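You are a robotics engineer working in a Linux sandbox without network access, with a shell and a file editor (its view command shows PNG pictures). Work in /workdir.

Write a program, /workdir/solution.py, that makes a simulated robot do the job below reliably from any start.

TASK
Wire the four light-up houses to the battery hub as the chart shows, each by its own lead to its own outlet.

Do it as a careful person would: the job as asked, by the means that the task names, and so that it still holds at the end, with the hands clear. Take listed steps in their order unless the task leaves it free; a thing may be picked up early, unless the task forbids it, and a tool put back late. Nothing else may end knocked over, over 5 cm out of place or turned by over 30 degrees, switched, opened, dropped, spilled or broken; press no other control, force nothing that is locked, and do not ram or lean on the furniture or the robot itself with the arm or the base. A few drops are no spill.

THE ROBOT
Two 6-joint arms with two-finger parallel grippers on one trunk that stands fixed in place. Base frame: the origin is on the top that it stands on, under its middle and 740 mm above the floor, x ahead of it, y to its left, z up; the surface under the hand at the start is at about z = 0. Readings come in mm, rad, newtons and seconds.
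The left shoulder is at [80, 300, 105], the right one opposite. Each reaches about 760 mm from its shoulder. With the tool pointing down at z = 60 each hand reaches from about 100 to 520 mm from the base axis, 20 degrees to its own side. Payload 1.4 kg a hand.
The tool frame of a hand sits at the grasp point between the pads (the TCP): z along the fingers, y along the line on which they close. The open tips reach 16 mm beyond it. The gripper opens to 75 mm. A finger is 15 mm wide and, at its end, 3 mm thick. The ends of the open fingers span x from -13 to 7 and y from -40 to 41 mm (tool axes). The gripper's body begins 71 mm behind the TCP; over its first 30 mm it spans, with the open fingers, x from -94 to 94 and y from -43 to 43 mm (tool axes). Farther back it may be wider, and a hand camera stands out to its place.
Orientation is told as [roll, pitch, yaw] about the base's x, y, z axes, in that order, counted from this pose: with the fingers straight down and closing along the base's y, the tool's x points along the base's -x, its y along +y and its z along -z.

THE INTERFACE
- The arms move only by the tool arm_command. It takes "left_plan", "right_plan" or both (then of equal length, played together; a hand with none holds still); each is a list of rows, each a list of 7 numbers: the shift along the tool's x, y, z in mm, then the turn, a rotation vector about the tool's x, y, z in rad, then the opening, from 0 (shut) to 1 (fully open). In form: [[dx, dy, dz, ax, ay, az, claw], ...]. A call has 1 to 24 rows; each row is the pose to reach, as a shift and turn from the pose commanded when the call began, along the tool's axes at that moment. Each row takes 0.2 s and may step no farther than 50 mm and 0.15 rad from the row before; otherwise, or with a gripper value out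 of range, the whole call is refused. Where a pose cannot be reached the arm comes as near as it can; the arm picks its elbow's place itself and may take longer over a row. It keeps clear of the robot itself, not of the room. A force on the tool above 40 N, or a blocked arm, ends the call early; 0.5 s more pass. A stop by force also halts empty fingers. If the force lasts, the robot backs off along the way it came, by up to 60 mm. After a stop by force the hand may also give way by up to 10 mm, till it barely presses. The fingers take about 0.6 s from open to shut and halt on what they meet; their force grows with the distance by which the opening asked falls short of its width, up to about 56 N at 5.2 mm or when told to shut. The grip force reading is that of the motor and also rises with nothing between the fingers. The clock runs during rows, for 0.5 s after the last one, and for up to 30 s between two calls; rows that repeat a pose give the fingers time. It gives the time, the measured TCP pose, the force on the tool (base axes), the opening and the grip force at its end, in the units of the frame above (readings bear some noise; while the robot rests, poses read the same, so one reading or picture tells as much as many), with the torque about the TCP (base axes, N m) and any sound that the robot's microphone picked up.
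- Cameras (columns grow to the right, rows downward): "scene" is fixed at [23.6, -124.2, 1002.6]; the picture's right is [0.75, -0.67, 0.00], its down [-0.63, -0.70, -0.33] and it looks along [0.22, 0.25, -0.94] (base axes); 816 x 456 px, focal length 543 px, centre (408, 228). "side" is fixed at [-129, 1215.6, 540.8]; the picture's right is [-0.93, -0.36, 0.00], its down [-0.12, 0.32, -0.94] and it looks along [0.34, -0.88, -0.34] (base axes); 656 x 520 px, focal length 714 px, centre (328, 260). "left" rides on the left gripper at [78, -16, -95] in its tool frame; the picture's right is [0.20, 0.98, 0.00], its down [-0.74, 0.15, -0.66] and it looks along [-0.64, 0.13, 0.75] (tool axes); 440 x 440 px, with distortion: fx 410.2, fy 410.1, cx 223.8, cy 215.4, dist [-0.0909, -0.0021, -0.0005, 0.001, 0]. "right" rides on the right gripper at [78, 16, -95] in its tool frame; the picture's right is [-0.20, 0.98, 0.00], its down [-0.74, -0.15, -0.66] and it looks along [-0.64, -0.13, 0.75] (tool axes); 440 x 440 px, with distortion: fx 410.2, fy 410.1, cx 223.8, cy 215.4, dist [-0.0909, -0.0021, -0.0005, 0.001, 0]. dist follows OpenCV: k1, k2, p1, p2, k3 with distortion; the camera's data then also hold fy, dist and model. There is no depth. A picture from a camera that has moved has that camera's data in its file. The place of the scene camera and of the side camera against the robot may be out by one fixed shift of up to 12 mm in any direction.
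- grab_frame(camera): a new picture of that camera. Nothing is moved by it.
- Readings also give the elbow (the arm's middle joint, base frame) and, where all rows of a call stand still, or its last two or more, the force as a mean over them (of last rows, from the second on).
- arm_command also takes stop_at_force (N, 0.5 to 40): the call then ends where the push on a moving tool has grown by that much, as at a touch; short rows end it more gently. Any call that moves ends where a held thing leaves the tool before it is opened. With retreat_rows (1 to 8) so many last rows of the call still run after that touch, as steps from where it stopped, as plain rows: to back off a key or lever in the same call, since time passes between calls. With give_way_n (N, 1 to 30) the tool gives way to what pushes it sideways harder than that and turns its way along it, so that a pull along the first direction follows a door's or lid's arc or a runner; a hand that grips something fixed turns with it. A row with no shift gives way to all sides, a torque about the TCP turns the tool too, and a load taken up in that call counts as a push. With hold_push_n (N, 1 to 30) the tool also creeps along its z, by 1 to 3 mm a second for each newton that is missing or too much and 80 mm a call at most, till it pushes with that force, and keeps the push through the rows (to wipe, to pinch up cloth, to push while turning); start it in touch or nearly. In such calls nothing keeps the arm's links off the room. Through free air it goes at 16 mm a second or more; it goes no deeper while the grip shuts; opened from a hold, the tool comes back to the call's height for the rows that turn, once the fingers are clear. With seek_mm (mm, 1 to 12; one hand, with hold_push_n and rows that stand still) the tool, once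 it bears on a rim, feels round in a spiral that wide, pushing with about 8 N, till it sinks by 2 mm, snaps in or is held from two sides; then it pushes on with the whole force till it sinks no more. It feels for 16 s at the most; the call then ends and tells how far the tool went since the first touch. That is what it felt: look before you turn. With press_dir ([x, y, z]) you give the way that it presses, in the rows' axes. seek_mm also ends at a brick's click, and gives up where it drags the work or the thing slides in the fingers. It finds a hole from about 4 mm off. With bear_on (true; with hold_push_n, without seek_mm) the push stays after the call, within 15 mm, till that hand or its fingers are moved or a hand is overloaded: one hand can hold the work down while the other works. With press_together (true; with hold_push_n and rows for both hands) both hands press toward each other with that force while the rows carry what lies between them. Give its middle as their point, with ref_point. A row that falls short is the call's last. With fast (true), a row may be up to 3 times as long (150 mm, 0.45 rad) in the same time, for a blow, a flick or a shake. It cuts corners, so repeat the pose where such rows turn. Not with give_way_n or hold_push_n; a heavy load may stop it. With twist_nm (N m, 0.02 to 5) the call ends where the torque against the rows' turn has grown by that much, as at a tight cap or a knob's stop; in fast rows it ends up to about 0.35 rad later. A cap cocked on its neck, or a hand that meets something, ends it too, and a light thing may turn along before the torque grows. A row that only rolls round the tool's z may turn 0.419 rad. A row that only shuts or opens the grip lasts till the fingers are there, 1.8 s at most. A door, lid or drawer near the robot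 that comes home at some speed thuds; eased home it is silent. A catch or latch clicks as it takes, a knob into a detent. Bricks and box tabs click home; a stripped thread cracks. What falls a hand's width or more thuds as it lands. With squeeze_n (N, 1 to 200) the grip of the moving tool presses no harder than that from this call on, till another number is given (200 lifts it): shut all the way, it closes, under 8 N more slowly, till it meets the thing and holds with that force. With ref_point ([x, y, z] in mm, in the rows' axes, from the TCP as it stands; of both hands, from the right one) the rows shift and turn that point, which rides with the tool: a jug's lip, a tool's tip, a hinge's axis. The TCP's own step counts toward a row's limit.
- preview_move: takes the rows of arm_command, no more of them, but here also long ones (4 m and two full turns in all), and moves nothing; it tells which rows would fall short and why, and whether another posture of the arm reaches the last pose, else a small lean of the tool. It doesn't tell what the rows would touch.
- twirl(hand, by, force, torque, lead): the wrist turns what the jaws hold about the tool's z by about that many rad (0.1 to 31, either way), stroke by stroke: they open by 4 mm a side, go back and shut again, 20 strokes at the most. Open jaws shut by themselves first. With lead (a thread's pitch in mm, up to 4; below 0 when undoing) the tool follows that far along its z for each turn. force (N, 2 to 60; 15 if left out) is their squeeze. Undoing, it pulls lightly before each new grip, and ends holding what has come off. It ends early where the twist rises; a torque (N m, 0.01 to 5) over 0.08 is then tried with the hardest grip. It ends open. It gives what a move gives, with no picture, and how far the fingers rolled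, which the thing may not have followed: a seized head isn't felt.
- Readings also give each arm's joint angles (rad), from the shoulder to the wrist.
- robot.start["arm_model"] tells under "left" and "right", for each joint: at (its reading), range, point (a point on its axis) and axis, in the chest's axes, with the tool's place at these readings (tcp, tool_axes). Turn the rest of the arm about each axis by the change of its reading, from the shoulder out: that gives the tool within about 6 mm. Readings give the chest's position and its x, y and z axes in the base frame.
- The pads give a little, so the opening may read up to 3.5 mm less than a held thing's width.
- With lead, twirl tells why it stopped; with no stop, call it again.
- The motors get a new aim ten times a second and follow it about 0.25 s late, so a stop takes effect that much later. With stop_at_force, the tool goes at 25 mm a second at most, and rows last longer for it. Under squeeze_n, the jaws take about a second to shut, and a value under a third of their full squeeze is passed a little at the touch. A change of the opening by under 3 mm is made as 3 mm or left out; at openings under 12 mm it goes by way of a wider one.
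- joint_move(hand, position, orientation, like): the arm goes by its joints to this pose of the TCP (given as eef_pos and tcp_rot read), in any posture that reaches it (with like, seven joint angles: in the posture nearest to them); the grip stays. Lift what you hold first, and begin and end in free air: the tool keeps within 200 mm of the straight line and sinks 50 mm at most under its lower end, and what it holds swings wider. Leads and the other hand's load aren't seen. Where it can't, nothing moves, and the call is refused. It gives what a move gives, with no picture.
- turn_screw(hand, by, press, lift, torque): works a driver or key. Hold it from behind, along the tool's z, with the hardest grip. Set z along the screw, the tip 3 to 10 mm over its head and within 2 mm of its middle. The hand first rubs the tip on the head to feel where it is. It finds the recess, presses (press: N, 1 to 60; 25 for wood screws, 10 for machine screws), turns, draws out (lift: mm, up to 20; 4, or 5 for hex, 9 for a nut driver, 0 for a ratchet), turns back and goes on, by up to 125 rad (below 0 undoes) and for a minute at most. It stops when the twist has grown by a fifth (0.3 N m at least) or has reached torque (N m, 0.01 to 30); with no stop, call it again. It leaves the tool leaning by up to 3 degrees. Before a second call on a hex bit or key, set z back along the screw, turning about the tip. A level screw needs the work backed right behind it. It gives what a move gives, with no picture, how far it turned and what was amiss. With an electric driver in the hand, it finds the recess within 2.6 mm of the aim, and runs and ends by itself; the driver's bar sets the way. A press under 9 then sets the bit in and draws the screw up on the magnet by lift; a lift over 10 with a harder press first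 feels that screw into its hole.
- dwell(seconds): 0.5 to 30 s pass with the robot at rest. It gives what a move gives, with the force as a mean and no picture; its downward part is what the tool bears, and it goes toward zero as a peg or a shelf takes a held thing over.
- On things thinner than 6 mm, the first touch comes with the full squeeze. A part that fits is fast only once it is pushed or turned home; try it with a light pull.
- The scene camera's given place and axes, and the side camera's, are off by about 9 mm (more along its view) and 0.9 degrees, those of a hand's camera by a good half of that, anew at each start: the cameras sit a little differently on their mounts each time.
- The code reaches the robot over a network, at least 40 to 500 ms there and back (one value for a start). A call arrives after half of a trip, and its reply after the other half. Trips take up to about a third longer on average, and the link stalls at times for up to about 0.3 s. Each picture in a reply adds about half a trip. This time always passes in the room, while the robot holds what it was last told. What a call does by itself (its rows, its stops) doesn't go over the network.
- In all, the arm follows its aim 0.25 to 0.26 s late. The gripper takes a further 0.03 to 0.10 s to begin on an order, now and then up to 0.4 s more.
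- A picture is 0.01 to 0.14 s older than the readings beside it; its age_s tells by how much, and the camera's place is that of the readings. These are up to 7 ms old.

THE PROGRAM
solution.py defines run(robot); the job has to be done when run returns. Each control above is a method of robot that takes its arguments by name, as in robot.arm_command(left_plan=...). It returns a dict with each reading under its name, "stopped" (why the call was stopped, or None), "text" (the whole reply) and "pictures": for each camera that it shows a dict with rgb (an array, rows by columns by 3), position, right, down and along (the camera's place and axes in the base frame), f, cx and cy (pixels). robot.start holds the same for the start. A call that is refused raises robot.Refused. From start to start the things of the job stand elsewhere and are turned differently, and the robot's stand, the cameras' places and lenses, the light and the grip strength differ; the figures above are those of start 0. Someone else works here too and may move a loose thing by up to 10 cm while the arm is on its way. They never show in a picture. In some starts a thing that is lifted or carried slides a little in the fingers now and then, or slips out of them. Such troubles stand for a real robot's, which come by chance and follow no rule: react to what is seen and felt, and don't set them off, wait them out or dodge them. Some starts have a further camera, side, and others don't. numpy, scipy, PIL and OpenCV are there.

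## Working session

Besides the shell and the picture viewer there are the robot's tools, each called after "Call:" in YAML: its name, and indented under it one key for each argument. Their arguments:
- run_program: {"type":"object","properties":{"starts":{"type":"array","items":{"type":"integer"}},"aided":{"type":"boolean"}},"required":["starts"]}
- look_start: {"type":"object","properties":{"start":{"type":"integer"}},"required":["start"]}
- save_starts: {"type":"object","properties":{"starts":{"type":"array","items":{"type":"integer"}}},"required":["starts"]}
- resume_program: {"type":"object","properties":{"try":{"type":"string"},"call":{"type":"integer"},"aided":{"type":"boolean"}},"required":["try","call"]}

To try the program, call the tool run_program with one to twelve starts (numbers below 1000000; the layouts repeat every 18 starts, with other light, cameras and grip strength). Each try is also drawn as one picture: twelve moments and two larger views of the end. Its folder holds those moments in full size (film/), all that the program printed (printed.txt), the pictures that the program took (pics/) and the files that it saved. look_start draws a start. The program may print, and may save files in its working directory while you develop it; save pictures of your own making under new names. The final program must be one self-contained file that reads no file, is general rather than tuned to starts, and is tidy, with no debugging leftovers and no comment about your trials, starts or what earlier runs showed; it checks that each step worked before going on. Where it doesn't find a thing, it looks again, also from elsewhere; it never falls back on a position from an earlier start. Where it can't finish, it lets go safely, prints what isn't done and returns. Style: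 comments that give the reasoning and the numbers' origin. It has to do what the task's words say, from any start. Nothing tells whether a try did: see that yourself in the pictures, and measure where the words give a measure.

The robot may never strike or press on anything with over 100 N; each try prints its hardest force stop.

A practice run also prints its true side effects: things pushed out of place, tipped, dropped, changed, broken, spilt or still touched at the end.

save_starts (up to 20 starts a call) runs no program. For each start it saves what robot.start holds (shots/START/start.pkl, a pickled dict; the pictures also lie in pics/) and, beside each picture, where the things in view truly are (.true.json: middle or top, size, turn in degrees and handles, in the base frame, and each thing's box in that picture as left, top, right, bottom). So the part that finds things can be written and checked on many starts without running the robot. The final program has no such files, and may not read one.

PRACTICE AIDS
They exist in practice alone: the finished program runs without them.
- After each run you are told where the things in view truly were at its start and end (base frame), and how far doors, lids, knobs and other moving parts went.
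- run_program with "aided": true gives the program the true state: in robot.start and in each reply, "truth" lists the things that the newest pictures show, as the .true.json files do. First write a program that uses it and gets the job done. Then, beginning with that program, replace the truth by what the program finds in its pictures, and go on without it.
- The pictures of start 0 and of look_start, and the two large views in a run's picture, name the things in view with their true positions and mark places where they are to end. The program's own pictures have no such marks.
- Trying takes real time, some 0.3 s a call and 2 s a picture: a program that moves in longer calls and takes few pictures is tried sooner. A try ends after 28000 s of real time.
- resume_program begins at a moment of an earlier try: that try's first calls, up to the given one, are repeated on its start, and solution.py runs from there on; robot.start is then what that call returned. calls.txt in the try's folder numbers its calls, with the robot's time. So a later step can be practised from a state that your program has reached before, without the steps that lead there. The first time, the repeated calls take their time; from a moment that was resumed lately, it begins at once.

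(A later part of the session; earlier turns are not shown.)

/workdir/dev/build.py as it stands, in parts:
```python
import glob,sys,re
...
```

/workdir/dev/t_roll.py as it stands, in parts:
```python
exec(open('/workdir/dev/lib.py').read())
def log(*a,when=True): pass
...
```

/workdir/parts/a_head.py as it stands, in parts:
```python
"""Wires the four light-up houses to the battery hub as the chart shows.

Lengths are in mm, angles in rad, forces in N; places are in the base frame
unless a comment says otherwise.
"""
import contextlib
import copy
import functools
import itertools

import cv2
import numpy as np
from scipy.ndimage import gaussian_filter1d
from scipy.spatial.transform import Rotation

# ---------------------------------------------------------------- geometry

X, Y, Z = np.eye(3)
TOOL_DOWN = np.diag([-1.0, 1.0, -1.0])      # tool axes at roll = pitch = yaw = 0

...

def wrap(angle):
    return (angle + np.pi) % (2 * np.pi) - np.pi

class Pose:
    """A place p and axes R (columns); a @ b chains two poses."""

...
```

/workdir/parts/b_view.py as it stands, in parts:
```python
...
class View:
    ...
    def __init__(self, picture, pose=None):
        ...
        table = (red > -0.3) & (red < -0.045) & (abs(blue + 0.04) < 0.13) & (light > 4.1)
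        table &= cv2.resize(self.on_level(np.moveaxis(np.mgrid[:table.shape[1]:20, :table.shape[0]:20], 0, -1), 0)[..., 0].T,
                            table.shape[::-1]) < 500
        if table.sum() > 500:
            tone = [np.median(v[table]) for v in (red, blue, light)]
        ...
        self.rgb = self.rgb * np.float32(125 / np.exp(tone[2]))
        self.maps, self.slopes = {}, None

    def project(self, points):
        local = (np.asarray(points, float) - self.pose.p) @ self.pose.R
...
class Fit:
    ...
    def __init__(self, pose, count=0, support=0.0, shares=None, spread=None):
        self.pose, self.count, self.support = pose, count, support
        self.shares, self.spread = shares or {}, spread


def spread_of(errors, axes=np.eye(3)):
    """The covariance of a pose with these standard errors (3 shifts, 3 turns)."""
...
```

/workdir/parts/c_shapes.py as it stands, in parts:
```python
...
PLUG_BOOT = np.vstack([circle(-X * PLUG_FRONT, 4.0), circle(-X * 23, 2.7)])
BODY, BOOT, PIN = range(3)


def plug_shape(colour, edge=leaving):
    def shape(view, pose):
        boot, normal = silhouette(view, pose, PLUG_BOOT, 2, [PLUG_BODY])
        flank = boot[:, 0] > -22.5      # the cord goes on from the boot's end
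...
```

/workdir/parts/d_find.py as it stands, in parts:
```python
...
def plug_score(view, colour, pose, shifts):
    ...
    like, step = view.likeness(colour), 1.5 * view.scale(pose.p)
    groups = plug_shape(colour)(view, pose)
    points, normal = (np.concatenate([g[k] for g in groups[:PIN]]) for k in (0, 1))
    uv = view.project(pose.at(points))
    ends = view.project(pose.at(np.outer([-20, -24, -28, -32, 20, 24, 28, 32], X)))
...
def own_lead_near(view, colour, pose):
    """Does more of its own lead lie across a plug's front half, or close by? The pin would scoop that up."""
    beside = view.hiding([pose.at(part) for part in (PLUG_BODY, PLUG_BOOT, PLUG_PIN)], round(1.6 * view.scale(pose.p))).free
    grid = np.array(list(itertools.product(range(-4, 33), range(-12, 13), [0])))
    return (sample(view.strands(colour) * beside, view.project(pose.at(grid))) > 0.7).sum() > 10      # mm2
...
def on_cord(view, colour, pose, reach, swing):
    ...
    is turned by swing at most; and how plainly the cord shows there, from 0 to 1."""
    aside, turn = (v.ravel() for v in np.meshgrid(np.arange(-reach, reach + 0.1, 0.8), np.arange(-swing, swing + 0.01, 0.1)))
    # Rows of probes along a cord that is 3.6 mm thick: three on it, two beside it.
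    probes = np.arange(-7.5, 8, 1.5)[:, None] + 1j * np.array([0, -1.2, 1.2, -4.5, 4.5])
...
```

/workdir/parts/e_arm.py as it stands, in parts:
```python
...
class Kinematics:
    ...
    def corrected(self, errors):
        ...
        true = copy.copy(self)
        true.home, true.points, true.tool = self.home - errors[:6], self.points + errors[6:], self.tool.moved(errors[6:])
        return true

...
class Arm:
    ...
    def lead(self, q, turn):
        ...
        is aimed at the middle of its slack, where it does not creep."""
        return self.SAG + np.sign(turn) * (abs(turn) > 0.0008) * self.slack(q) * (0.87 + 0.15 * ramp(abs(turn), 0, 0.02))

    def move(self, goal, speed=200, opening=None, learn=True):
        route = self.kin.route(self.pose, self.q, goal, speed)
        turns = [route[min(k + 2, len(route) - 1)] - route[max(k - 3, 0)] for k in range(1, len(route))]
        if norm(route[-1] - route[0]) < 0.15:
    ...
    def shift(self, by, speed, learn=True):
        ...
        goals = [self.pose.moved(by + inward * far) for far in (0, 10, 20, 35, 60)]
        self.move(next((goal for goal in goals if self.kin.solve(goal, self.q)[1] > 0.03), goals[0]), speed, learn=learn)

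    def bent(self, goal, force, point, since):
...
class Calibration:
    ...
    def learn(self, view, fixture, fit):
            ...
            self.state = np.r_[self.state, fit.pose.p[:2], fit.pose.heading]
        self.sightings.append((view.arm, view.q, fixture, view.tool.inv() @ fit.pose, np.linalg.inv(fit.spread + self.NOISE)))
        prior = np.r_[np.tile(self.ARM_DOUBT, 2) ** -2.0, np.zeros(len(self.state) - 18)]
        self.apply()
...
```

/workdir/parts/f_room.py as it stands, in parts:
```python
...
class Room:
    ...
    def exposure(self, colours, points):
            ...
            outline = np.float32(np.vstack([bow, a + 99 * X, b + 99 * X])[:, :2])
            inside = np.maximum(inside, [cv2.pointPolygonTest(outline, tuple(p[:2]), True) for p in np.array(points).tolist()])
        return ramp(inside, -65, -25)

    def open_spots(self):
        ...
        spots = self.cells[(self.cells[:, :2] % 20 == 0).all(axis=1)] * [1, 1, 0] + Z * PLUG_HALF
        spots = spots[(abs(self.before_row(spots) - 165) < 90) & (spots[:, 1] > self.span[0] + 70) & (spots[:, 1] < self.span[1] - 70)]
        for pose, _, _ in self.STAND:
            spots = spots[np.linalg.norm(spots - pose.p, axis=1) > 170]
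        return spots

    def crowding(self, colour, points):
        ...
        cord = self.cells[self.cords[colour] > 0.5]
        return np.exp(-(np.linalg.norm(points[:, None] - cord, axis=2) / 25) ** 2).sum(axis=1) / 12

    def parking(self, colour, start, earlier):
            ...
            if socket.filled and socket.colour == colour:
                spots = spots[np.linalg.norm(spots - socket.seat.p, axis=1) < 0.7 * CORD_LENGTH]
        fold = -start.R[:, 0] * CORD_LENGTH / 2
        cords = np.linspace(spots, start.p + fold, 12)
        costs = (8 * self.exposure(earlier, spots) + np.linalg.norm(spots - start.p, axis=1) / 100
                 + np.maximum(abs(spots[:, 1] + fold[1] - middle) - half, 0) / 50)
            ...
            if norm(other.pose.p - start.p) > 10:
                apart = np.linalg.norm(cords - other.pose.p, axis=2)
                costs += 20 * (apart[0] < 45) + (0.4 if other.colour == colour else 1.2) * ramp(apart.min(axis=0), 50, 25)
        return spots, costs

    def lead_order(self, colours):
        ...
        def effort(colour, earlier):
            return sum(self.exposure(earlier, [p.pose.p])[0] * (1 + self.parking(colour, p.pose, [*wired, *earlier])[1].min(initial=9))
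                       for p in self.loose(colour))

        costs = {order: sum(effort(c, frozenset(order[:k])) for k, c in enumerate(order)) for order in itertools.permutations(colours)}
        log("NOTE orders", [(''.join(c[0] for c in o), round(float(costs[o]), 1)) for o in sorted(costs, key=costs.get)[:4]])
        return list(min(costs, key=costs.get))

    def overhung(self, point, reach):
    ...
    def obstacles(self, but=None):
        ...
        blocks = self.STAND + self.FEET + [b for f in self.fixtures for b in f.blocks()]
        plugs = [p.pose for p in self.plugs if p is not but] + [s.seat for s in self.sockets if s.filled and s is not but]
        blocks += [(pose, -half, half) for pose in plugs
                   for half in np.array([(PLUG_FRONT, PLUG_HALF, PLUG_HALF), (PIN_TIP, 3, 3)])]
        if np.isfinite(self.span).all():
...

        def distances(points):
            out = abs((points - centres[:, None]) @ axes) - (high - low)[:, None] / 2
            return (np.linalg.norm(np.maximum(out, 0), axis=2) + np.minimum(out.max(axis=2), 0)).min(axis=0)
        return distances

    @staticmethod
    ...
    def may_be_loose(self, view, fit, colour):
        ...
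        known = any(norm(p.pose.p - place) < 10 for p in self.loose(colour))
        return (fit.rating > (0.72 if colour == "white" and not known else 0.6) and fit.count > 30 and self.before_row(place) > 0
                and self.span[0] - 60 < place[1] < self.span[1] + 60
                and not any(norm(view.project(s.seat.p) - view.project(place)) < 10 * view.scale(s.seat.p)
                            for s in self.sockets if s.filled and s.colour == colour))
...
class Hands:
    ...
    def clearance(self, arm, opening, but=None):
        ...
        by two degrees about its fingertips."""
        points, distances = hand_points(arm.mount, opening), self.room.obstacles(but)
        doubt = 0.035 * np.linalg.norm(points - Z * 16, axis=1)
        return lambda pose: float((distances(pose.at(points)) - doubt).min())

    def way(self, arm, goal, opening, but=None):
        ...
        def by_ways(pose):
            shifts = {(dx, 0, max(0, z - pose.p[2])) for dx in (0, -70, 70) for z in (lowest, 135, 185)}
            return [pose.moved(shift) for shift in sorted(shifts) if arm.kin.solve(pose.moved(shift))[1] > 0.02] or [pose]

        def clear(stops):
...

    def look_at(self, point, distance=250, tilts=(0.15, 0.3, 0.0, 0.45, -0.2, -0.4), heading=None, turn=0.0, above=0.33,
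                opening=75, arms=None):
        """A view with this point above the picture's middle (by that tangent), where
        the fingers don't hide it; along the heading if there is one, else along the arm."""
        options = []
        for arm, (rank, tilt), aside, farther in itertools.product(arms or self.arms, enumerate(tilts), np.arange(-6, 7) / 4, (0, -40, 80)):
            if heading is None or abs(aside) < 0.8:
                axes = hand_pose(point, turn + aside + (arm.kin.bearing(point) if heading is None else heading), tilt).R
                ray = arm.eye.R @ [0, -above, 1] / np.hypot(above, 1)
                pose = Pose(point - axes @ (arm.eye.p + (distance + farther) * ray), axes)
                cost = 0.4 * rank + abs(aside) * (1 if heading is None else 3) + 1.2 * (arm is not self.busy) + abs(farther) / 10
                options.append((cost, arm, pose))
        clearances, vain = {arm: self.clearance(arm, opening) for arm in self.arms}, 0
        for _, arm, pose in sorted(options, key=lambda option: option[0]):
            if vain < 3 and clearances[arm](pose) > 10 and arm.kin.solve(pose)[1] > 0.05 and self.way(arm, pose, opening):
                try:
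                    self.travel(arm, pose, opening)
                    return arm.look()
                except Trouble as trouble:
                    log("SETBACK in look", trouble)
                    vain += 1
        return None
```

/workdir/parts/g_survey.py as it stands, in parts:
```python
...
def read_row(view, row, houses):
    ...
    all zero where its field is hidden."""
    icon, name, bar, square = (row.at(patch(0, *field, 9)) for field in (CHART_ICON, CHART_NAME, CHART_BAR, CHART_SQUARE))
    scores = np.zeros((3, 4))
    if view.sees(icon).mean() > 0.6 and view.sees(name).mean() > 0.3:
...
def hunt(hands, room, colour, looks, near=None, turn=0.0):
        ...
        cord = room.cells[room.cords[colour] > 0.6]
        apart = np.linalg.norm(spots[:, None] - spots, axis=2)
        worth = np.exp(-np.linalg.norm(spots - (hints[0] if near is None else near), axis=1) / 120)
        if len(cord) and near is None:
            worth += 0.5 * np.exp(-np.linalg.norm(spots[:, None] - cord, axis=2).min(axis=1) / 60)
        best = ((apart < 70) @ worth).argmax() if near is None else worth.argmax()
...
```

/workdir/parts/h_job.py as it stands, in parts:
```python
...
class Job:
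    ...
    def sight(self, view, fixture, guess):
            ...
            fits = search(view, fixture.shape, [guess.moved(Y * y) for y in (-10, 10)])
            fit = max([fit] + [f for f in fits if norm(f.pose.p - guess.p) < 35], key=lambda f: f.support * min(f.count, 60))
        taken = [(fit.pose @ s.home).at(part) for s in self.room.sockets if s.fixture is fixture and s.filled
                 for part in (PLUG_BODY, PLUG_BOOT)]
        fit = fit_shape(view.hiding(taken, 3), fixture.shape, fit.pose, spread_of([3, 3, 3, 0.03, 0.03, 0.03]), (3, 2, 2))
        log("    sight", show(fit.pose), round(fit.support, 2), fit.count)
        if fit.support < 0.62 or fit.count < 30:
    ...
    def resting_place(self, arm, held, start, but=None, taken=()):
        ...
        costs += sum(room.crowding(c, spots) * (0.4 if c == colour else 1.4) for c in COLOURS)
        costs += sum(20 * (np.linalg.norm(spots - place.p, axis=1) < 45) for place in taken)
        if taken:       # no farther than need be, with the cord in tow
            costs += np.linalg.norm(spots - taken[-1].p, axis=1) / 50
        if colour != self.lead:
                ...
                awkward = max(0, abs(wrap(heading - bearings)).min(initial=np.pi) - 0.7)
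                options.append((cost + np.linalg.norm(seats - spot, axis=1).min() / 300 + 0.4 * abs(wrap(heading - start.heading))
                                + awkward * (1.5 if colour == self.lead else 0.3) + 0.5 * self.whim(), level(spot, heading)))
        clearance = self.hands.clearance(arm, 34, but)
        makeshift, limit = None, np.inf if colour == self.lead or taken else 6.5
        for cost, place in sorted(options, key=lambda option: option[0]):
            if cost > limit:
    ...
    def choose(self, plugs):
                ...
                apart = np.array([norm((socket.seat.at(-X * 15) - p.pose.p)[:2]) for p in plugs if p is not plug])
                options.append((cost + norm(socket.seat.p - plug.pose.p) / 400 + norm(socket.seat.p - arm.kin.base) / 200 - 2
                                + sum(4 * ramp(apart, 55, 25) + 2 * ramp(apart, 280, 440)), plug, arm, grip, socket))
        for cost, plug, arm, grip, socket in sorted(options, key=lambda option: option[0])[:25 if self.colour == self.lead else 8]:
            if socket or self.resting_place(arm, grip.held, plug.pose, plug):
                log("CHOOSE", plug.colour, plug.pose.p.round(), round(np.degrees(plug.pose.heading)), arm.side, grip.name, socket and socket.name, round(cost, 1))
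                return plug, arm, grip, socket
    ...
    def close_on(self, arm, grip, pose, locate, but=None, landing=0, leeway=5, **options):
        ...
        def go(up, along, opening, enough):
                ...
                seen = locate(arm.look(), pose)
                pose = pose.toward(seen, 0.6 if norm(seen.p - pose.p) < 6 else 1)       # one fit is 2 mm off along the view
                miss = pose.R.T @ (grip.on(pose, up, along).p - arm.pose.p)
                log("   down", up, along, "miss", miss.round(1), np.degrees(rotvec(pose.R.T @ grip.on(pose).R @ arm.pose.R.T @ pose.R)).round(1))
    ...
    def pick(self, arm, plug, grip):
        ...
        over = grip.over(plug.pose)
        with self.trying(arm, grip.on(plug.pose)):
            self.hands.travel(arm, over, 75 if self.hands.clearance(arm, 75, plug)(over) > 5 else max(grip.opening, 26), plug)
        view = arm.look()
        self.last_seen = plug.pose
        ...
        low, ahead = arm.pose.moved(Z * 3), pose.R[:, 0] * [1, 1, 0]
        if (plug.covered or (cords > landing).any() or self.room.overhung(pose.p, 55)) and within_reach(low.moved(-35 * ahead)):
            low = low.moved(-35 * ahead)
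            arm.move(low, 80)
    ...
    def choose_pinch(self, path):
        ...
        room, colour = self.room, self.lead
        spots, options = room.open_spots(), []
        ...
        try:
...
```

```bash
cd /workdir && cat > dev/tidy1.py <<'E'
import sys;sys.path.insert(0,'/workdir/dev');from ed import ed
ed('a', ('"""Wires the four','import contextlib'), '''"""Wires the four light-up houses to the battery hub as the chart shows.

The hands' cameras do all the seeing: the hand and the things show in one picture,
so the arms' errors drop out where it matters.

1. Survey: find the hub and the houses, learn the arms' errors from them, and read
   from the chart which house takes which lead and which outlet.
2. Lead by lead: move other plugs from where its cord will lie, then take each of its
   plugs, line the pin up by sight, feel it in and push it home. A plug that lies
   awkwardly is laid down anew, or drawn into the open by its cord.
3. Look at all eight sockets once more, push again what is not home, and park.

Each step checks its result. One that fails raises Trouble; the hand then lays down
what it holds, and the next step is chosen afresh from what is seen.

Lengths are in mm, angles in rad, forces in N; places are in the base frame
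unless a comment says otherwise.
"""
''',
'''def wrap(angle):''','''def distances(points, point):
    return np.linalg.norm(points - point, axis=-1)


def wrap(angle):''',
'''class Pose:
''','''def cheapest_first(options):
    """Options are tuples that begin with a cost."""
    return sorted(options, key=lambda option: option[0])


class Pose:
''')
ed('b','''        table &= cv2.resize(self.on_level(np.moveaxis(np.mgrid[:table.shape[1]:20, :table.shape[0]:20], 0, -1), 0)[..., 0].T,
                            table.shape[::-1]) < 500
''','''        grid = np.moveaxis(np.mgrid[:table.shape[1]:20, :table.shape[0]:20], 0, -1)
        table &= cv2.resize(self.on_level(grid, 0)[..., 0].T, table.shape[::-1]) < 500      # not the wall behind it
''',
'''        self.maps, self.slopes = {}, None

''','''        self.maps, self.slopes = {}, None       # worked out when first needed
        # Of a hand's view: the arm, its joint angles, the tool's pose, and the view with the fingers not hidden.
        self.arm = self.q = self.tool = self.whole = None

''',
'''        self.shares, self.spread = shares or {}, spread
''','''        self.shares, self.spread = shares or {}, spread
        # Of a loose plug: its merit from 0 to 1, its pose end for end, and how much worse that fits.
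        self.rating, self.reverse, self.sureness = 0.0, None, 0.0
''')
ed('c','''BODY, BOOT, PIN = range(3)
''','',
'''def plug_shape(colour, edge=leaving):
''','''def plug_shape(colour, edge=leaving):
    """A loose plug: the outlines of its body, its boot and its metal pin."""
''')
ed('d','''    groups = plug_shape(colour)(view, pose)
    points, normal = (np.concatenate([g[k] for g in groups[:PIN]]) for k in (0, 1))
''','''    body, boot, _ = plug_shape(colour)(view, pose)
    points, normal = (np.concatenate([body[k], boot[k]]) for k in (0, 1))
''',
'''    beside = view.hiding([pose.at(part) for part in (PLUG_BODY, PLUG_BOOT, PLUG_PIN)], round(1.6 * view.scale(pose.p))).free
''','''    parts = [pose.at(part) for part in (PLUG_BODY, PLUG_BOOT, PLUG_PIN)]
    beside = view.hiding(parts, round(1.6 * view.scale(pose.p))).free
''',
'''    aside, turn = (v.ravel() for v in np.meshgrid(np.arange(-reach, reach + 0.1, 0.8), np.arange(-swing, swing + 0.01, 0.1)))
''','''    grid = np.meshgrid(np.arange(-reach, reach + 0.1, 0.8), np.arange(-swing, swing + 0.01, 0.1))
    aside, turn = (v.ravel() for v in grid)
''')
ed('e','''        true.home, true.points, true.tool = self.home - errors[:6], self.points + errors[6:], self.tool.moved(errors[6:])
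''','''        true.home = self.home - errors[:6]
        true.points, true.tool = self.points + errors[6:], self.tool.moved(errors[6:])
''',
'''        return self.SAG + np.sign(turn) * (abs(turn) > 0.0008) * self.slack(q) * (0.87 + 0.15 * ramp(abs(turn), 0, 0.02))
''','''        way = np.sign(turn) * (abs(turn) > 0.0008)
        return self.SAG + way * self.slack(q) * (0.87 + 0.15 * ramp(abs(turn), 0, 0.02))
''',
'''        self.move(next((goal for goal in goals if self.kin.solve(goal, self.q)[1] > 0.03), goals[0]), speed, learn=learn)
''','''        within_reach = (goal for goal in goals if self.kin.solve(goal, self.q)[1] > 0.03)
        self.move(next(within_reach, goals[0]), speed, learn=learn)
''',
'''        self.sightings.append((view.arm, view.q, fixture, view.tool.inv() @ fit.pose, np.linalg.inv(fit.spread + self.NOISE)))
''','''        weight = np.linalg.inv(fit.spread + self.NOISE)
        self.sightings.append((view.arm, view.q, fixture, view.tool.inv() @ fit.pose, weight))
''',
'''    def move(self, goal, speed=200, opening=None, learn=True):
''','''    def move(self, goal, speed=200, opening=None, learn=True):
        """Takes the hand to a true pose. learn is for free air: a touch would falsify what is learnt."""
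''')
ed('f','''            inside = np.maximum(inside, [cv2.pointPolygonTest(outline, tuple(p[:2]), True) for p in np.array(points).tolist()])
''','''            depths = [cv2.pointPolygonTest(outline, tuple(p[:2]), True) for p in np.array(points).tolist()]
            inside = np.maximum(inside, depths)
''',
'''        spots = spots[(abs(self.before_row(spots) - 165) < 90) & (spots[:, 1] > self.span[0] + 70) & (spots[:, 1] < self.span[1] - 70)]
        for pose, _, _ in self.STAND:
            spots = spots[np.linalg.norm(spots - pose.p, axis=1) > 170]
''','''        spots = spots[abs(self.before_row(spots) - 165) < 90]
        spots = spots[(spots[:, 1] > self.span[0] + 70) & (spots[:, 1] < self.span[1] - 70)]
        for pose, _, _ in self.STAND:
            spots = spots[distances(spots, pose.p) > 170]
''',
'''np.exp(-(np.linalg.norm(points[:, None] - cord, axis=2) / 25) ** 2)''','''np.exp(-(distances(points[:, None], cord) / 25) ** 2)''',
'''spots[np.linalg.norm(spots - socket.seat.p, axis=1) < 0.7 * CORD_LENGTH]''','''spots[distances(spots, socket.seat.p) < 0.7 * CORD_LENGTH]''',
'''np.linalg.norm(spots - start.p, axis=1) / 100''','''distances(spots, start.p) / 100''',
'''                apart = np.linalg.norm(cords - other.pose.p, axis=2)
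                costs += 20 * (apart[0] < 45) + (0.4 if other.colour == colour else 1.2) * ramp(apart.min(axis=0), 50, 25)
''','''                apart, harm = distances(cords, other.pose.p), 0.4 if other.colour == colour else 1.2
                costs += 20 * (apart[0] < 45) + harm * ramp(apart.min(axis=0), 50, 25)
''',
'''            return sum(self.exposure(earlier, [p.pose.p])[0] * (1 + self.parking(colour, p.pose, [*wired, *earlier])[1].min(initial=9))
                       for p in self.loose(colour))

        costs = {order: sum(effort(c, frozenset(order[:k])) for k, c in enumerate(order)) for order in itertools.permutations(colours)}
''','''            return sum(self.exposure(earlier, [p.pose.p])[0]
                       * (1 + self.parking(colour, p.pose, [*wired, *earlier])[1].min(initial=9))
                       for p in self.loose(colour))

        costs = {order: sum(effort(c, frozenset(order[:k])) for k, c in enumerate(order))
                 for order in itertools.permutations(colours)}
''',
'''        plugs = [p.pose for p in self.plugs if p is not but] + [s.seat for s in self.sockets if s.filled and s is not but]
''','''        plugs = [p.pose for p in self.plugs if p is not but]
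        plugs += [s.seat for s in self.sockets if s.filled and s is not but]
''',
'''        def distances(points):''','''        def gaps(points):''',
'''        return distances
''','''        return gaps
''',
'''        points, distances = hand_points(arm.mount, opening), self.room.obstacles(but)
        doubt = 0.035 * np.linalg.norm(points - Z * 16, axis=1)
        return lambda pose: float((distances(pose.at(points)) - doubt).min())
''','''        points, gaps = hand_points(arm.mount, opening), self.room.obstacles(but)
        doubt = 0.035 * distances(points, Z * 16)
        return lambda pose: float((gaps(pose.at(points)) - doubt).min())
''',
'''        return (fit.rating > (0.72 if colour == "white" and not known else 0.6) and fit.count > 30 and self.before_row(place) > 0
                and self.span[0] - 60 < place[1] < self.span[1] + 60
''','''        return (fit.rating > (0.72 if colour == "white" and not known else 0.6) and fit.count > 30
                and self.before_row(place) > 0 and self.span[0] - 60 < place[1] < self.span[1] + 60
''',
'''            return [pose.moved(shift) for shift in sorted(shifts) if arm.kin.solve(pose.moved(shift))[1] > 0.02] or [pose]
''','''            return [p for p in map(pose.moved, sorted(shifts)) if arm.kin.solve(p)[1] > 0.02] or [pose]
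''',
('''    def look_at(self''',None),'''    def look_at(self, point, distance=250, tilts=(0.15, 0.3, 0.0, 0.45, -0.2, -0.4), heading=None, turn=0.0,
                above=0.33, opening=75, arms=None):
        """A view with this point above the picture's middle (by that tangent), where
        the fingers don't hide it; along the heading if there is one, else along the arm."""
        options, asides = [], np.arange(-6, 7) / 4 if heading is None else np.arange(-3, 4) / 4
        for arm, (rank, tilt), aside, farther in itertools.product(
                arms or self.arms, enumerate(tilts), asides, (0, -40, 80)):
            axes = hand_pose(point, turn + aside + (arm.kin.bearing(point) if heading is None else heading), tilt).R
            ray = arm.eye.R @ [0, -above, 1] / np.hypot(above, 1)
            pose = Pose(point - axes @ (arm.eye.p + (distance + farther) * ray), axes)
            cost = 0.4 * rank + abs(aside) * (1 if heading is None else 3) + 1.2 * (arm is not self.busy)
            options.append((cost + abs(farther) / 10, arm, pose))
        clearances, vain = {arm: self.clearance(arm, opening) for arm in self.arms}, 0
        for _, arm, pose in cheapest_first(options):
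            if clearances[arm](pose) > 10 and arm.kin.solve(pose)[1] > 0.05 and self.way(arm, pose, opening):
                try:
                    self.travel(arm, pose, opening)
                    return arm.look()
                except Trouble as trouble:
                    print("setback on the way to a look:", trouble)
                    log("SETBACK in look", trouble)
                    vain += 1
                    if vain == 3:
                        break
        return None
''')
ed('g','''    icon, name, bar, square = (row.at(patch(0, *field, 9)) for field in (CHART_ICON, CHART_NAME, CHART_BAR, CHART_SQUARE))
''','''    fields = CHART_ICON, CHART_NAME, CHART_BAR, CHART_SQUARE
    icon, name, bar, square = (row.at(patch(0, *field, 9)) for field in fields)
''',
'''np.linalg.norm(spots[:, None] - spots, axis=2)''','''distances(spots[:, None], spots)''',
'''np.linalg.norm(spots - (hints[0] if near is None else near), axis=1)''','''distances(spots, hints[0] if near is None else near)''',
'''np.linalg.norm(spots[:, None] - cord, axis=2)''','''distances(spots[:, None], cord)''')
ed('h','''            fit = max([fit] + [f for f in fits if norm(f.pose.p - guess.p) < 35], key=lambda f: f.support * min(f.count, 60))
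''','''            fits = [f for f in fits if norm(f.pose.p - guess.p) < 35]
            fit = max([fit] + fits, key=lambda f: f.support * min(f.count, 60))
''',
'''        fit = fit_shape(view.hiding(taken, 3), fixture.shape, fit.pose, spread_of([3, 3, 3, 0.03, 0.03, 0.03]), (3, 2, 2))
''','''        fit = fit_shape(view.hiding(taken, 3), fixture.shape, fit.pose, spread_of([3] * 3 + [0.03] * 3), (3, 2, 2))
''',
'''np.linalg.norm(spots - place.p, axis=1) < 45''','''distances(spots, place.p) < 45''',
'''np.linalg.norm(spots - taken[-1].p, axis=1) / 50''','''distances(spots, taken[-1].p) / 50''',
'''                options.append((cost + np.linalg.norm(seats - spot, axis=1).min() / 300 + 0.4 * abs(wrap(heading - start.heading))
                                + awkward * (1.5 if colour == self.lead else 0.3) + 0.5 * self.whim(), level(spot, heading)))
''','''                turning = 0.4 * abs(wrap(heading - start.heading)) + awkward * (1.5 if colour == self.lead else 0.3)
                options.append((cost + distances(seats, spot).min() / 300 + turning + 0.5 * self.whim(),
                                level(spot, heading)))
''',
'''        for cost, place in sorted(options, key=lambda option: option[0]):''','''        for cost, place in cheapest_first(options):''',
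'''                options.append((cost + norm(socket.seat.p - plug.pose.p) / 400 + norm(socket.seat.p - arm.kin.base) / 200 - 2
                                + sum(4 * ramp(apart, 55, 25) + 2 * ramp(apart, 280, 440)), plug, arm, grip, socket))
        for cost, plug, arm, grip, socket in sorted(options, key=lambda option: option[0])[:25 if self.colour == self.lead else 8]:
''','''                upset = sum(4 * ramp(apart, 55, 25) + 2 * ramp(apart, 280, 440))
                far = norm(socket.seat.p - plug.pose.p) / 400 + norm(socket.seat.p - arm.kin.base) / 200
                options.append((cost + far - 2 + upset, plug, arm, grip, socket))
        for _, plug, arm, grip, socket in cheapest_first(options)[:25 if self.colour == self.lead else 8]:
''',
'''socket and socket.name, round(cost, 1))''','''socket and socket.name, round(_, 1))''',
'''                pose = pose.toward(seen, 0.6 if norm(seen.p - pose.p) < 6 else 1)       # one fit is 2 mm off along the view
''','''                # One fit is 2 mm off along the view, so fits are blended unless the thing has moved.
                pose = pose.toward(seen, 0.6 if norm(seen.p - pose.p) < 6 else 1)
''',
'''        with self.trying(arm, grip.on(plug.pose)):
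            self.hands.travel(arm, over, 75 if self.hands.clearance(arm, 75, plug)(over) > 5 else max(grip.opening, 26), plug)
''','''        wide = self.hands.clearance(arm, 75, plug)(over) > 5        # open fingers hide less
        with self.trying(arm, grip.on(plug.pose)):
            self.hands.travel(arm, over, 75 if wide else max(grip.opening, 26), plug)
''',
'''        if (plug.covered or (cords > landing).any() or self.room.overhung(pose.p, 55)) and within_reach(low.moved(-35 * ahead)):
''','''        beneath = plug.covered or (cords > landing).any() or self.room.overhung(pose.p, 55)
        if beneath and within_reach(low.moved(-35 * ahead)):
''',
'''        spots, options = room.open_spots(), []
        for back, pose in list(enumerate(path[::-1]))[4:34:2]:
            costs = (abs(np.linalg.norm(spots - pose.p, axis=1) - 110) / 20 + 2 * room.exposure(self.order[:self.order.index(colour)], spots)
                     - (np.linalg.norm(spots - path[-1].p, axis=1) - norm(pose.p - path[-1].p)) / 30)
''','''        spots, options = room.open_spots(), []
        covered = room.exposure(self.order[:self.order.index(colour)], spots)
        for back, pose in list(enumerate(path[::-1]))[4:34:2]:
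            # About 110 mm at a time, out of the wired leads' bows, and away from the plug so that it follows.
            costs = (abs(distances(spots, pose.p) - 110) / 20 + 2 * covered
                     - (distances(spots, path[-1].p) - norm(pose.p - path[-1].p)) / 30)
''',
'''np.linalg.norm(spots - socket.seat.p, axis=1) > CORD_LENGTH''','''distances(spots, socket.seat.p) > CORD_LENGTH''',
'''itertools.product(sorted(options, key=lambda option: option[0]), CORD_GRIPS, self.hands.arms)''','''itertools.product(cheapest_first(options), CORD_GRIPS, self.hands.arms)''',
'''            for peak in (30, 36, 42):
                self.press(arm, fixture @ socket.home, since,
                           [(PIN_LENGTH, share * peak) for share in (0.3, 0.5, 0.75, 0.95, 1, 0.8, 0.5, 0.25, 0.1, 0.1)])
''','''            # A longer push of this force would count as a blocked arm.
            for peak in (30, 36, 42):
                pulse = peak * np.array([0.3, 0.5, 0.75, 0.95, 1, 0.8, 0.5, 0.25, 0.1, 0.1])
                self.press(arm, fixture @ socket.home, since, [(PIN_LENGTH, force) for force in pulse])
''')
E
python3 dev/tidy1.py && python3 dev/lint.py x && grep -n "BODY, BOOT\|\bPIN\b" parts/*.py dev/*.py | head
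```

```text
attr never read set()
2155 lines; >120: 0 max 120
dev/tidy1.py:51:ed('c','''BODY, BOOT, PIN = range(3)
dev/tidy1.py:58:    points, normal = (np.concatenate([g[k] for g in groups[:PIN]]) for k in (0, 1))
```

```bash
cd /workdir && for d in runs/02[5-8]_* runs/030_*; do [ -f $d/log.txt ] || continue; echo "$(basename $d) row $(grep -c '  row' $d/log.txt) chart $(grep -c '  chart' $d/log.txt) $(grep -A1 '  chart' $d/log.txt | tail -n 2 | sed 's/.*chart//; s/.*) \[/[/' | tr '\n' ' ')"; done
```

```text
025_start26 row 13 chart 1  [609,-185, 70], 0.99, 291) [1.29 1.21 0.34] 
025_start27 row 13 chart 1  [621,-206, 79], 0.99, 303) [1.41 1.24 0.71] 
025_start29 row 13 chart 1  [629,-136, 75], 0.99, 304) [1.07 1.22 0.76] 
025_start31 row 13 chart 1  [632,-202, 71], 0.99, 304) [1.23 1.16 0.65] 
025_start33 row 13 chart 1  [628,-220, 70], 0.99, 304) [1.11 1.24 0.71] 
025_start38 row 13 chart 1  [637,-126, 75], 0.99, 301) [1.11 1.21 0.77] 
026_start1 row 13 chart 2  [628,-82,73], 0.99, 301) [0.4  2.32 1.52] 
026_start14 row 10 chart 1  [614,109,70], 0.98, 265) [1.06 1.3  0.41] 
026_start16 row 13 chart 1  [634,-183, 79], 0.99, 293) [1.05 1.14 0.35] 
026_start17 row 13 chart 1  [623,-188, 73], 0.99, 304) [1.2  1.22 0.69] 
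026_start27 row 13 chart 1  [621,-205, 79], 0.99, 302) [1.42 1.23 0.7 ] 
026_start5 row 13 chart 1  [622,-182, 74], 0.99, 304) [1.33 1.19 0.69] 
027_start10 row 13 chart 3  [619,-174, 84], 0.99, 304) [1.79 3.64 1.13] 
027_start12 row 13 chart 1  [614,-248, 72], 0.99, 299) [1.16 1.15 0.72] 
027_start14 row 10 chart 2  [616,110,73], 0.99, 268) [1.68 2.68 0.44] 
027_start16 row 13 chart 1  [634,-183, 78], 0.99, 294) [1.08 1.11 0.52] 
027_start17 row 13 chart 1  [622,-188, 73], 0.99, 302) [1.18 1.22 0.68] 
027_start27 row 13 chart 1  [621,-205, 79], 0.99, 284) [1.41 1.29 0.41] 
027_start3 row 13 chart 3  [634,-256, 75], 0.96, 304) [1.82 3.43 0.36] 
027_start4 row 13 chart 1  [628,-242, 72], 0.99, 297) [1.25 1.19 0.69] 
027_start6 row 13 chart 1  [637,-169, 72], 0.99, 288) [1.47 1.29 0.45] 
027_start7 row 13 chart 1  [626,-179, 72], 0.99, 287) [1.3  1.2  0.41] 
028_start14 row 10 chart 2  [616,110,73], 0.99, 267) [1.68 2.68 0.44] 
028_start16 row 13 chart 1  [634,-182, 77], 0.99, 294) [1.05 1.09 0.45] 
028_start39 row 13 chart 3  [629,-256, 75], 0.96, 303) [2.4  3.49 0.63] 
028_start40 row 13 chart 1  [626,-242, 74], 0.99, 304) [1.44 1.27 0.67] 
028_start41 row 13 chart 1  [624,-181, 72], 0.99, 302) [1.23 1.17 0.42] 
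028_start42 row 13 chart 1  [641,-167, 71], 0.99, 285) [1.34 1.24 0.43] 
028_start43 row 13 chart 1  [625,-182, 73], 0.99, 290) [1.34 1.26 0.42] 
028_start44 row 13 chart 1  [612,-185, 75], 0.99, 288) [1.3  1.26 0.44] 
030_start40 row 13 chart 1  [626,-243, 73], 0.99, 304) [1.44 1.26 0.63] 
030_start45 row 13 chart 1  [623,-204, 73], 0.99, 286) [1.08 1.17 0.43] 
030_start46 row 13 chart 1  [617,-179, 76], 0.99, 276) [1.1  1.19 0.43] 
030_start47 row 13 chart 1  [629,-135, 74], 0.99, 298) [0.57 1.25 0.44] 
030_start48 row 13 chart 1  [615,-248, 72], 0.99, 296) [1.07 1.1  0.67] 
030_start49 row 13 chart 1  [635,-201, 77], 0.99, 304) [1.24 1.24 0.62] 
030_start50 row 10 chart 1  [615,110,71], 0.99, 268) [1.01 1.24 0.39] 
030_start51 row 13 chart 1  [628,-217, 70], 0.99, 301) [1.05 1.2  0.69] 
```

```bash
cd /workdir && for d in runs/027_start3 runs/028_start39 runs/027_start10 runs/026_start1 runs/028_start14; do echo $d; grep -A1 '  chart' $d/log.txt | cut -c1-150; done; cat dev/t_multi.py | head -20
```

```text
runs/027_start3
   89 v13   chart [636,-267, 69], 0.98, 272)
   89 v13     (3, 2, 0, 1) (2, 0, 3, 1) (3, 2, 1, 0) [1.12 1.05 0]
--
   96 v14   chart [639,-261, 76], 0.91, 245)
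   96 v14     (3, 2, 0, 1) (2, 0, 3, 1) (2, 3, 1, 0) [1.82 2.2  0]
--
  115 v15   chart [634,-256, 75], 0.96, 304)
  115 v15     (3, 2, 0, 1) (2, 0, 3, 1) (1, 3, 2, 0) [1.82 3.43 0.36]
runs/028_start39
   80 v13   chart [627,-271, 69], 0.99, 299)
   80 v13     (3, 2, 0, 1) (2, 0, 3, 1) (1, 3, 2, 0) [1.19 1.11 0.28]
--
   85 v14   chart [629,-265, 77], 0.91, 267)
   85 v14     (3, 2, 0, 1) (2, 0, 3, 1) (1, 3, 2, 0) [2.4  2.23 0.28]
--
  102 v15   chart [629,-256, 75], 0.96, 303)
  102 v15     (3, 2, 0, 1) (2, 0, 3, 1) (1, 3, 2, 0) [2.4  3.49 0.63]
runs/027_start10
   83 v13   chart [617,-183, 78], 0.99, 270)
   83 v13     (3, 1, 0, 2) (2, 0, 3, 1) (1, 3, 2, 0) [1.22 1.21 0]
--
   87 v14   chart [616,-176, 83], 0.98, 255)
   87 v14     (3, 1, 0, 2) (2, 0, 3, 1) (1, 3, 2, 0) [1.79 2.43 0]
--
   89 v15   chart [619,-174, 84], 0.99, 304)
   89 v15     (3, 1, 0, 2) (2, 0, 3, 1) (1, 3, 2, 0) [1.79 3.64 1.13]
runs/026_start1
   83 v13   chart [627,-78,76], 0.99, 292)
   83 v13     (3, 2, 0, 1) (2, 0, 3, 1) (1, 3, 2, 0) [0.   1.14 0.75]
--
   86 v14   chart [628,-82,73], 0.99, 301)
   86 v14     (3, 2, 0, 1) (2, 0, 3, 1) (1, 3, 2, 0) [0.4  2.32 1.52]
runs/028_start14
   57 v10   chart [614,110,70], 0.98, 254)
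   57 v10     (3, 0, 1, 2) (2, 0, 3, 1) (1, 3, 2, 0) [1.07 1.32 0]
--
   59 v11   chart [616,110,73], 0.99, 267)
   59 v11     (3, 0, 1, 2) (2, 0, 3, 1) (1, 3, 2, 0) [1.68 2.68 0.44]
exec(open('/workdir/dev/lib.py').read())
# usage: cols size run:ids run:ids
cols=int(sys.argv[1]);size=int(sys.argv[2]);ims=[];tags=[]
for a in sys.argv[3:]:
    run,ids=a.split(':');pick=[]
    for s in ids.split(','): pick+=list(range(int(s.split('-')[0]),int(s.split('-')[1])+1)) if '-' in s else [int(s)]
    R=raw_views(run)
    for i in pick:
        ims.append(R[i][1][...,::-1].copy());tags.append(run[:3]+'/'+run[9:]+' '+R[i][0])
tile(ims,cols,'/workdir/dev/t.png',size,tags)
```

```bash
cd /workdir && cat > dev/tidy2.py <<'E'
import sys;sys.path.insert(0,'/workdir/dev');from ed import ed
ed('h','''            except Trouble as trouble:
                print("setback:", trouble)
                log("SETBACK", trouble)
''','''            except (Trouble, np.linalg.LinAlgError) as trouble:     # a fit to a poor picture may be singular
                print("setback:", trouble)
                log("SETBACK", trouble)
''',
'''        print("gave up:", trouble)
    job.finish()''','''        print("gave up:", trouble)
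    finally:
        job.finish()''',
'''    def wire(self):
''','''    def wire(self):
        """Takes one step after another, until all plugs were seen home or setbacks pile up with no gain."""
''',
'''    def finish(self):
''','''    def finish(self):
        """Leaves the hands empty and clear of the work, and tells how far the job got."""
''',
'''    def check_fixture(self, fixture, turn):
''','''    def check_fixture(self, fixture, turn):
        """Looks from above at how deep the plugs sit in the hub or in a house."""
''',
'''    def pick(self, arm, plug, grip):
''','''    def pick(self, arm, plug, grip):
        """Takes a plug up from the table, with no other lead hanging on it."""
''',
'''    def take_hold(self, arm, grip, pose):
''','''    def take_hold(self, arm, grip, pose):
        """Sees how the plug that lay at this pose sits between the shut fingers."""
''',
'''    def survey(self):
''','''    def survey(self):
        """Makes sure of the hands' cameras, then finds the sockets and reads the chart."""
''',
'''class Job:
''','''class Job:
    """Chooses and carries out the steps. Costs rank the options; 1 is about a step that is a little awkward."""

''')
ed('f','''class Room:
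''','''class Room:
    """The fixtures and their sockets, the loose plugs, and a map of each lead's cord."""
''','''class Socket:
''','''class Socket:
    """An outlet of the hub or a house's inlet, with the colour of the lead that belongs in it."""

''')
E
python3 dev/tidy2.py && python3 dev/lint.py x && python3 dev/build.py dev/x_debug.py && cat dev/t_fuzz.py | head -40
```

```text
attr never read set()
2167 lines; >120: 0 max 120
import sys;sys.path.insert(0,'dev')
from fake import *
def log(*a,**k): pass
def ideal(self,goal,speed=200,opening=None,learn=True):
    self.q=self.kin.route(self.pose,self.q,goal,speed)[-1];self.opening=self.width=self.opening if opening is None else opening
Arm.move=ideal;Arm.look=lambda s:True
rng=np.random.default_rng(0)
for n in (3,14):
    job=fake_job(n);h=job.hands;room=job.room
    for a in h.arms: a.move(Pose(a.pose.p+[-30,0,35],rot(-Y*.25)@a.pose.R))
    h.park(h.arms[1]);h.busy=h.arms[0];none=[];t=time.time()
    for k in range(120):
        p=np.array([rng.uniform(100,420) if k%2 else rng.uniform(100,200),rng.uniform(*room.span),5]).round()
        r=h.look_at(p,turn=rng.uniform(-.7,.7))
        if r is None: none.append(p[:2].tolist());continue
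        a=h.busy;o=np.sign(a.kin.base[1])
        if not h.way(a,hand_pose(a.kin.base+[190,170*o,200],.7*o,.35),75): print('stuck',a.side,a.pose.p,a.q)
    print(n,'unseen',none,round(time.time()-t))
```

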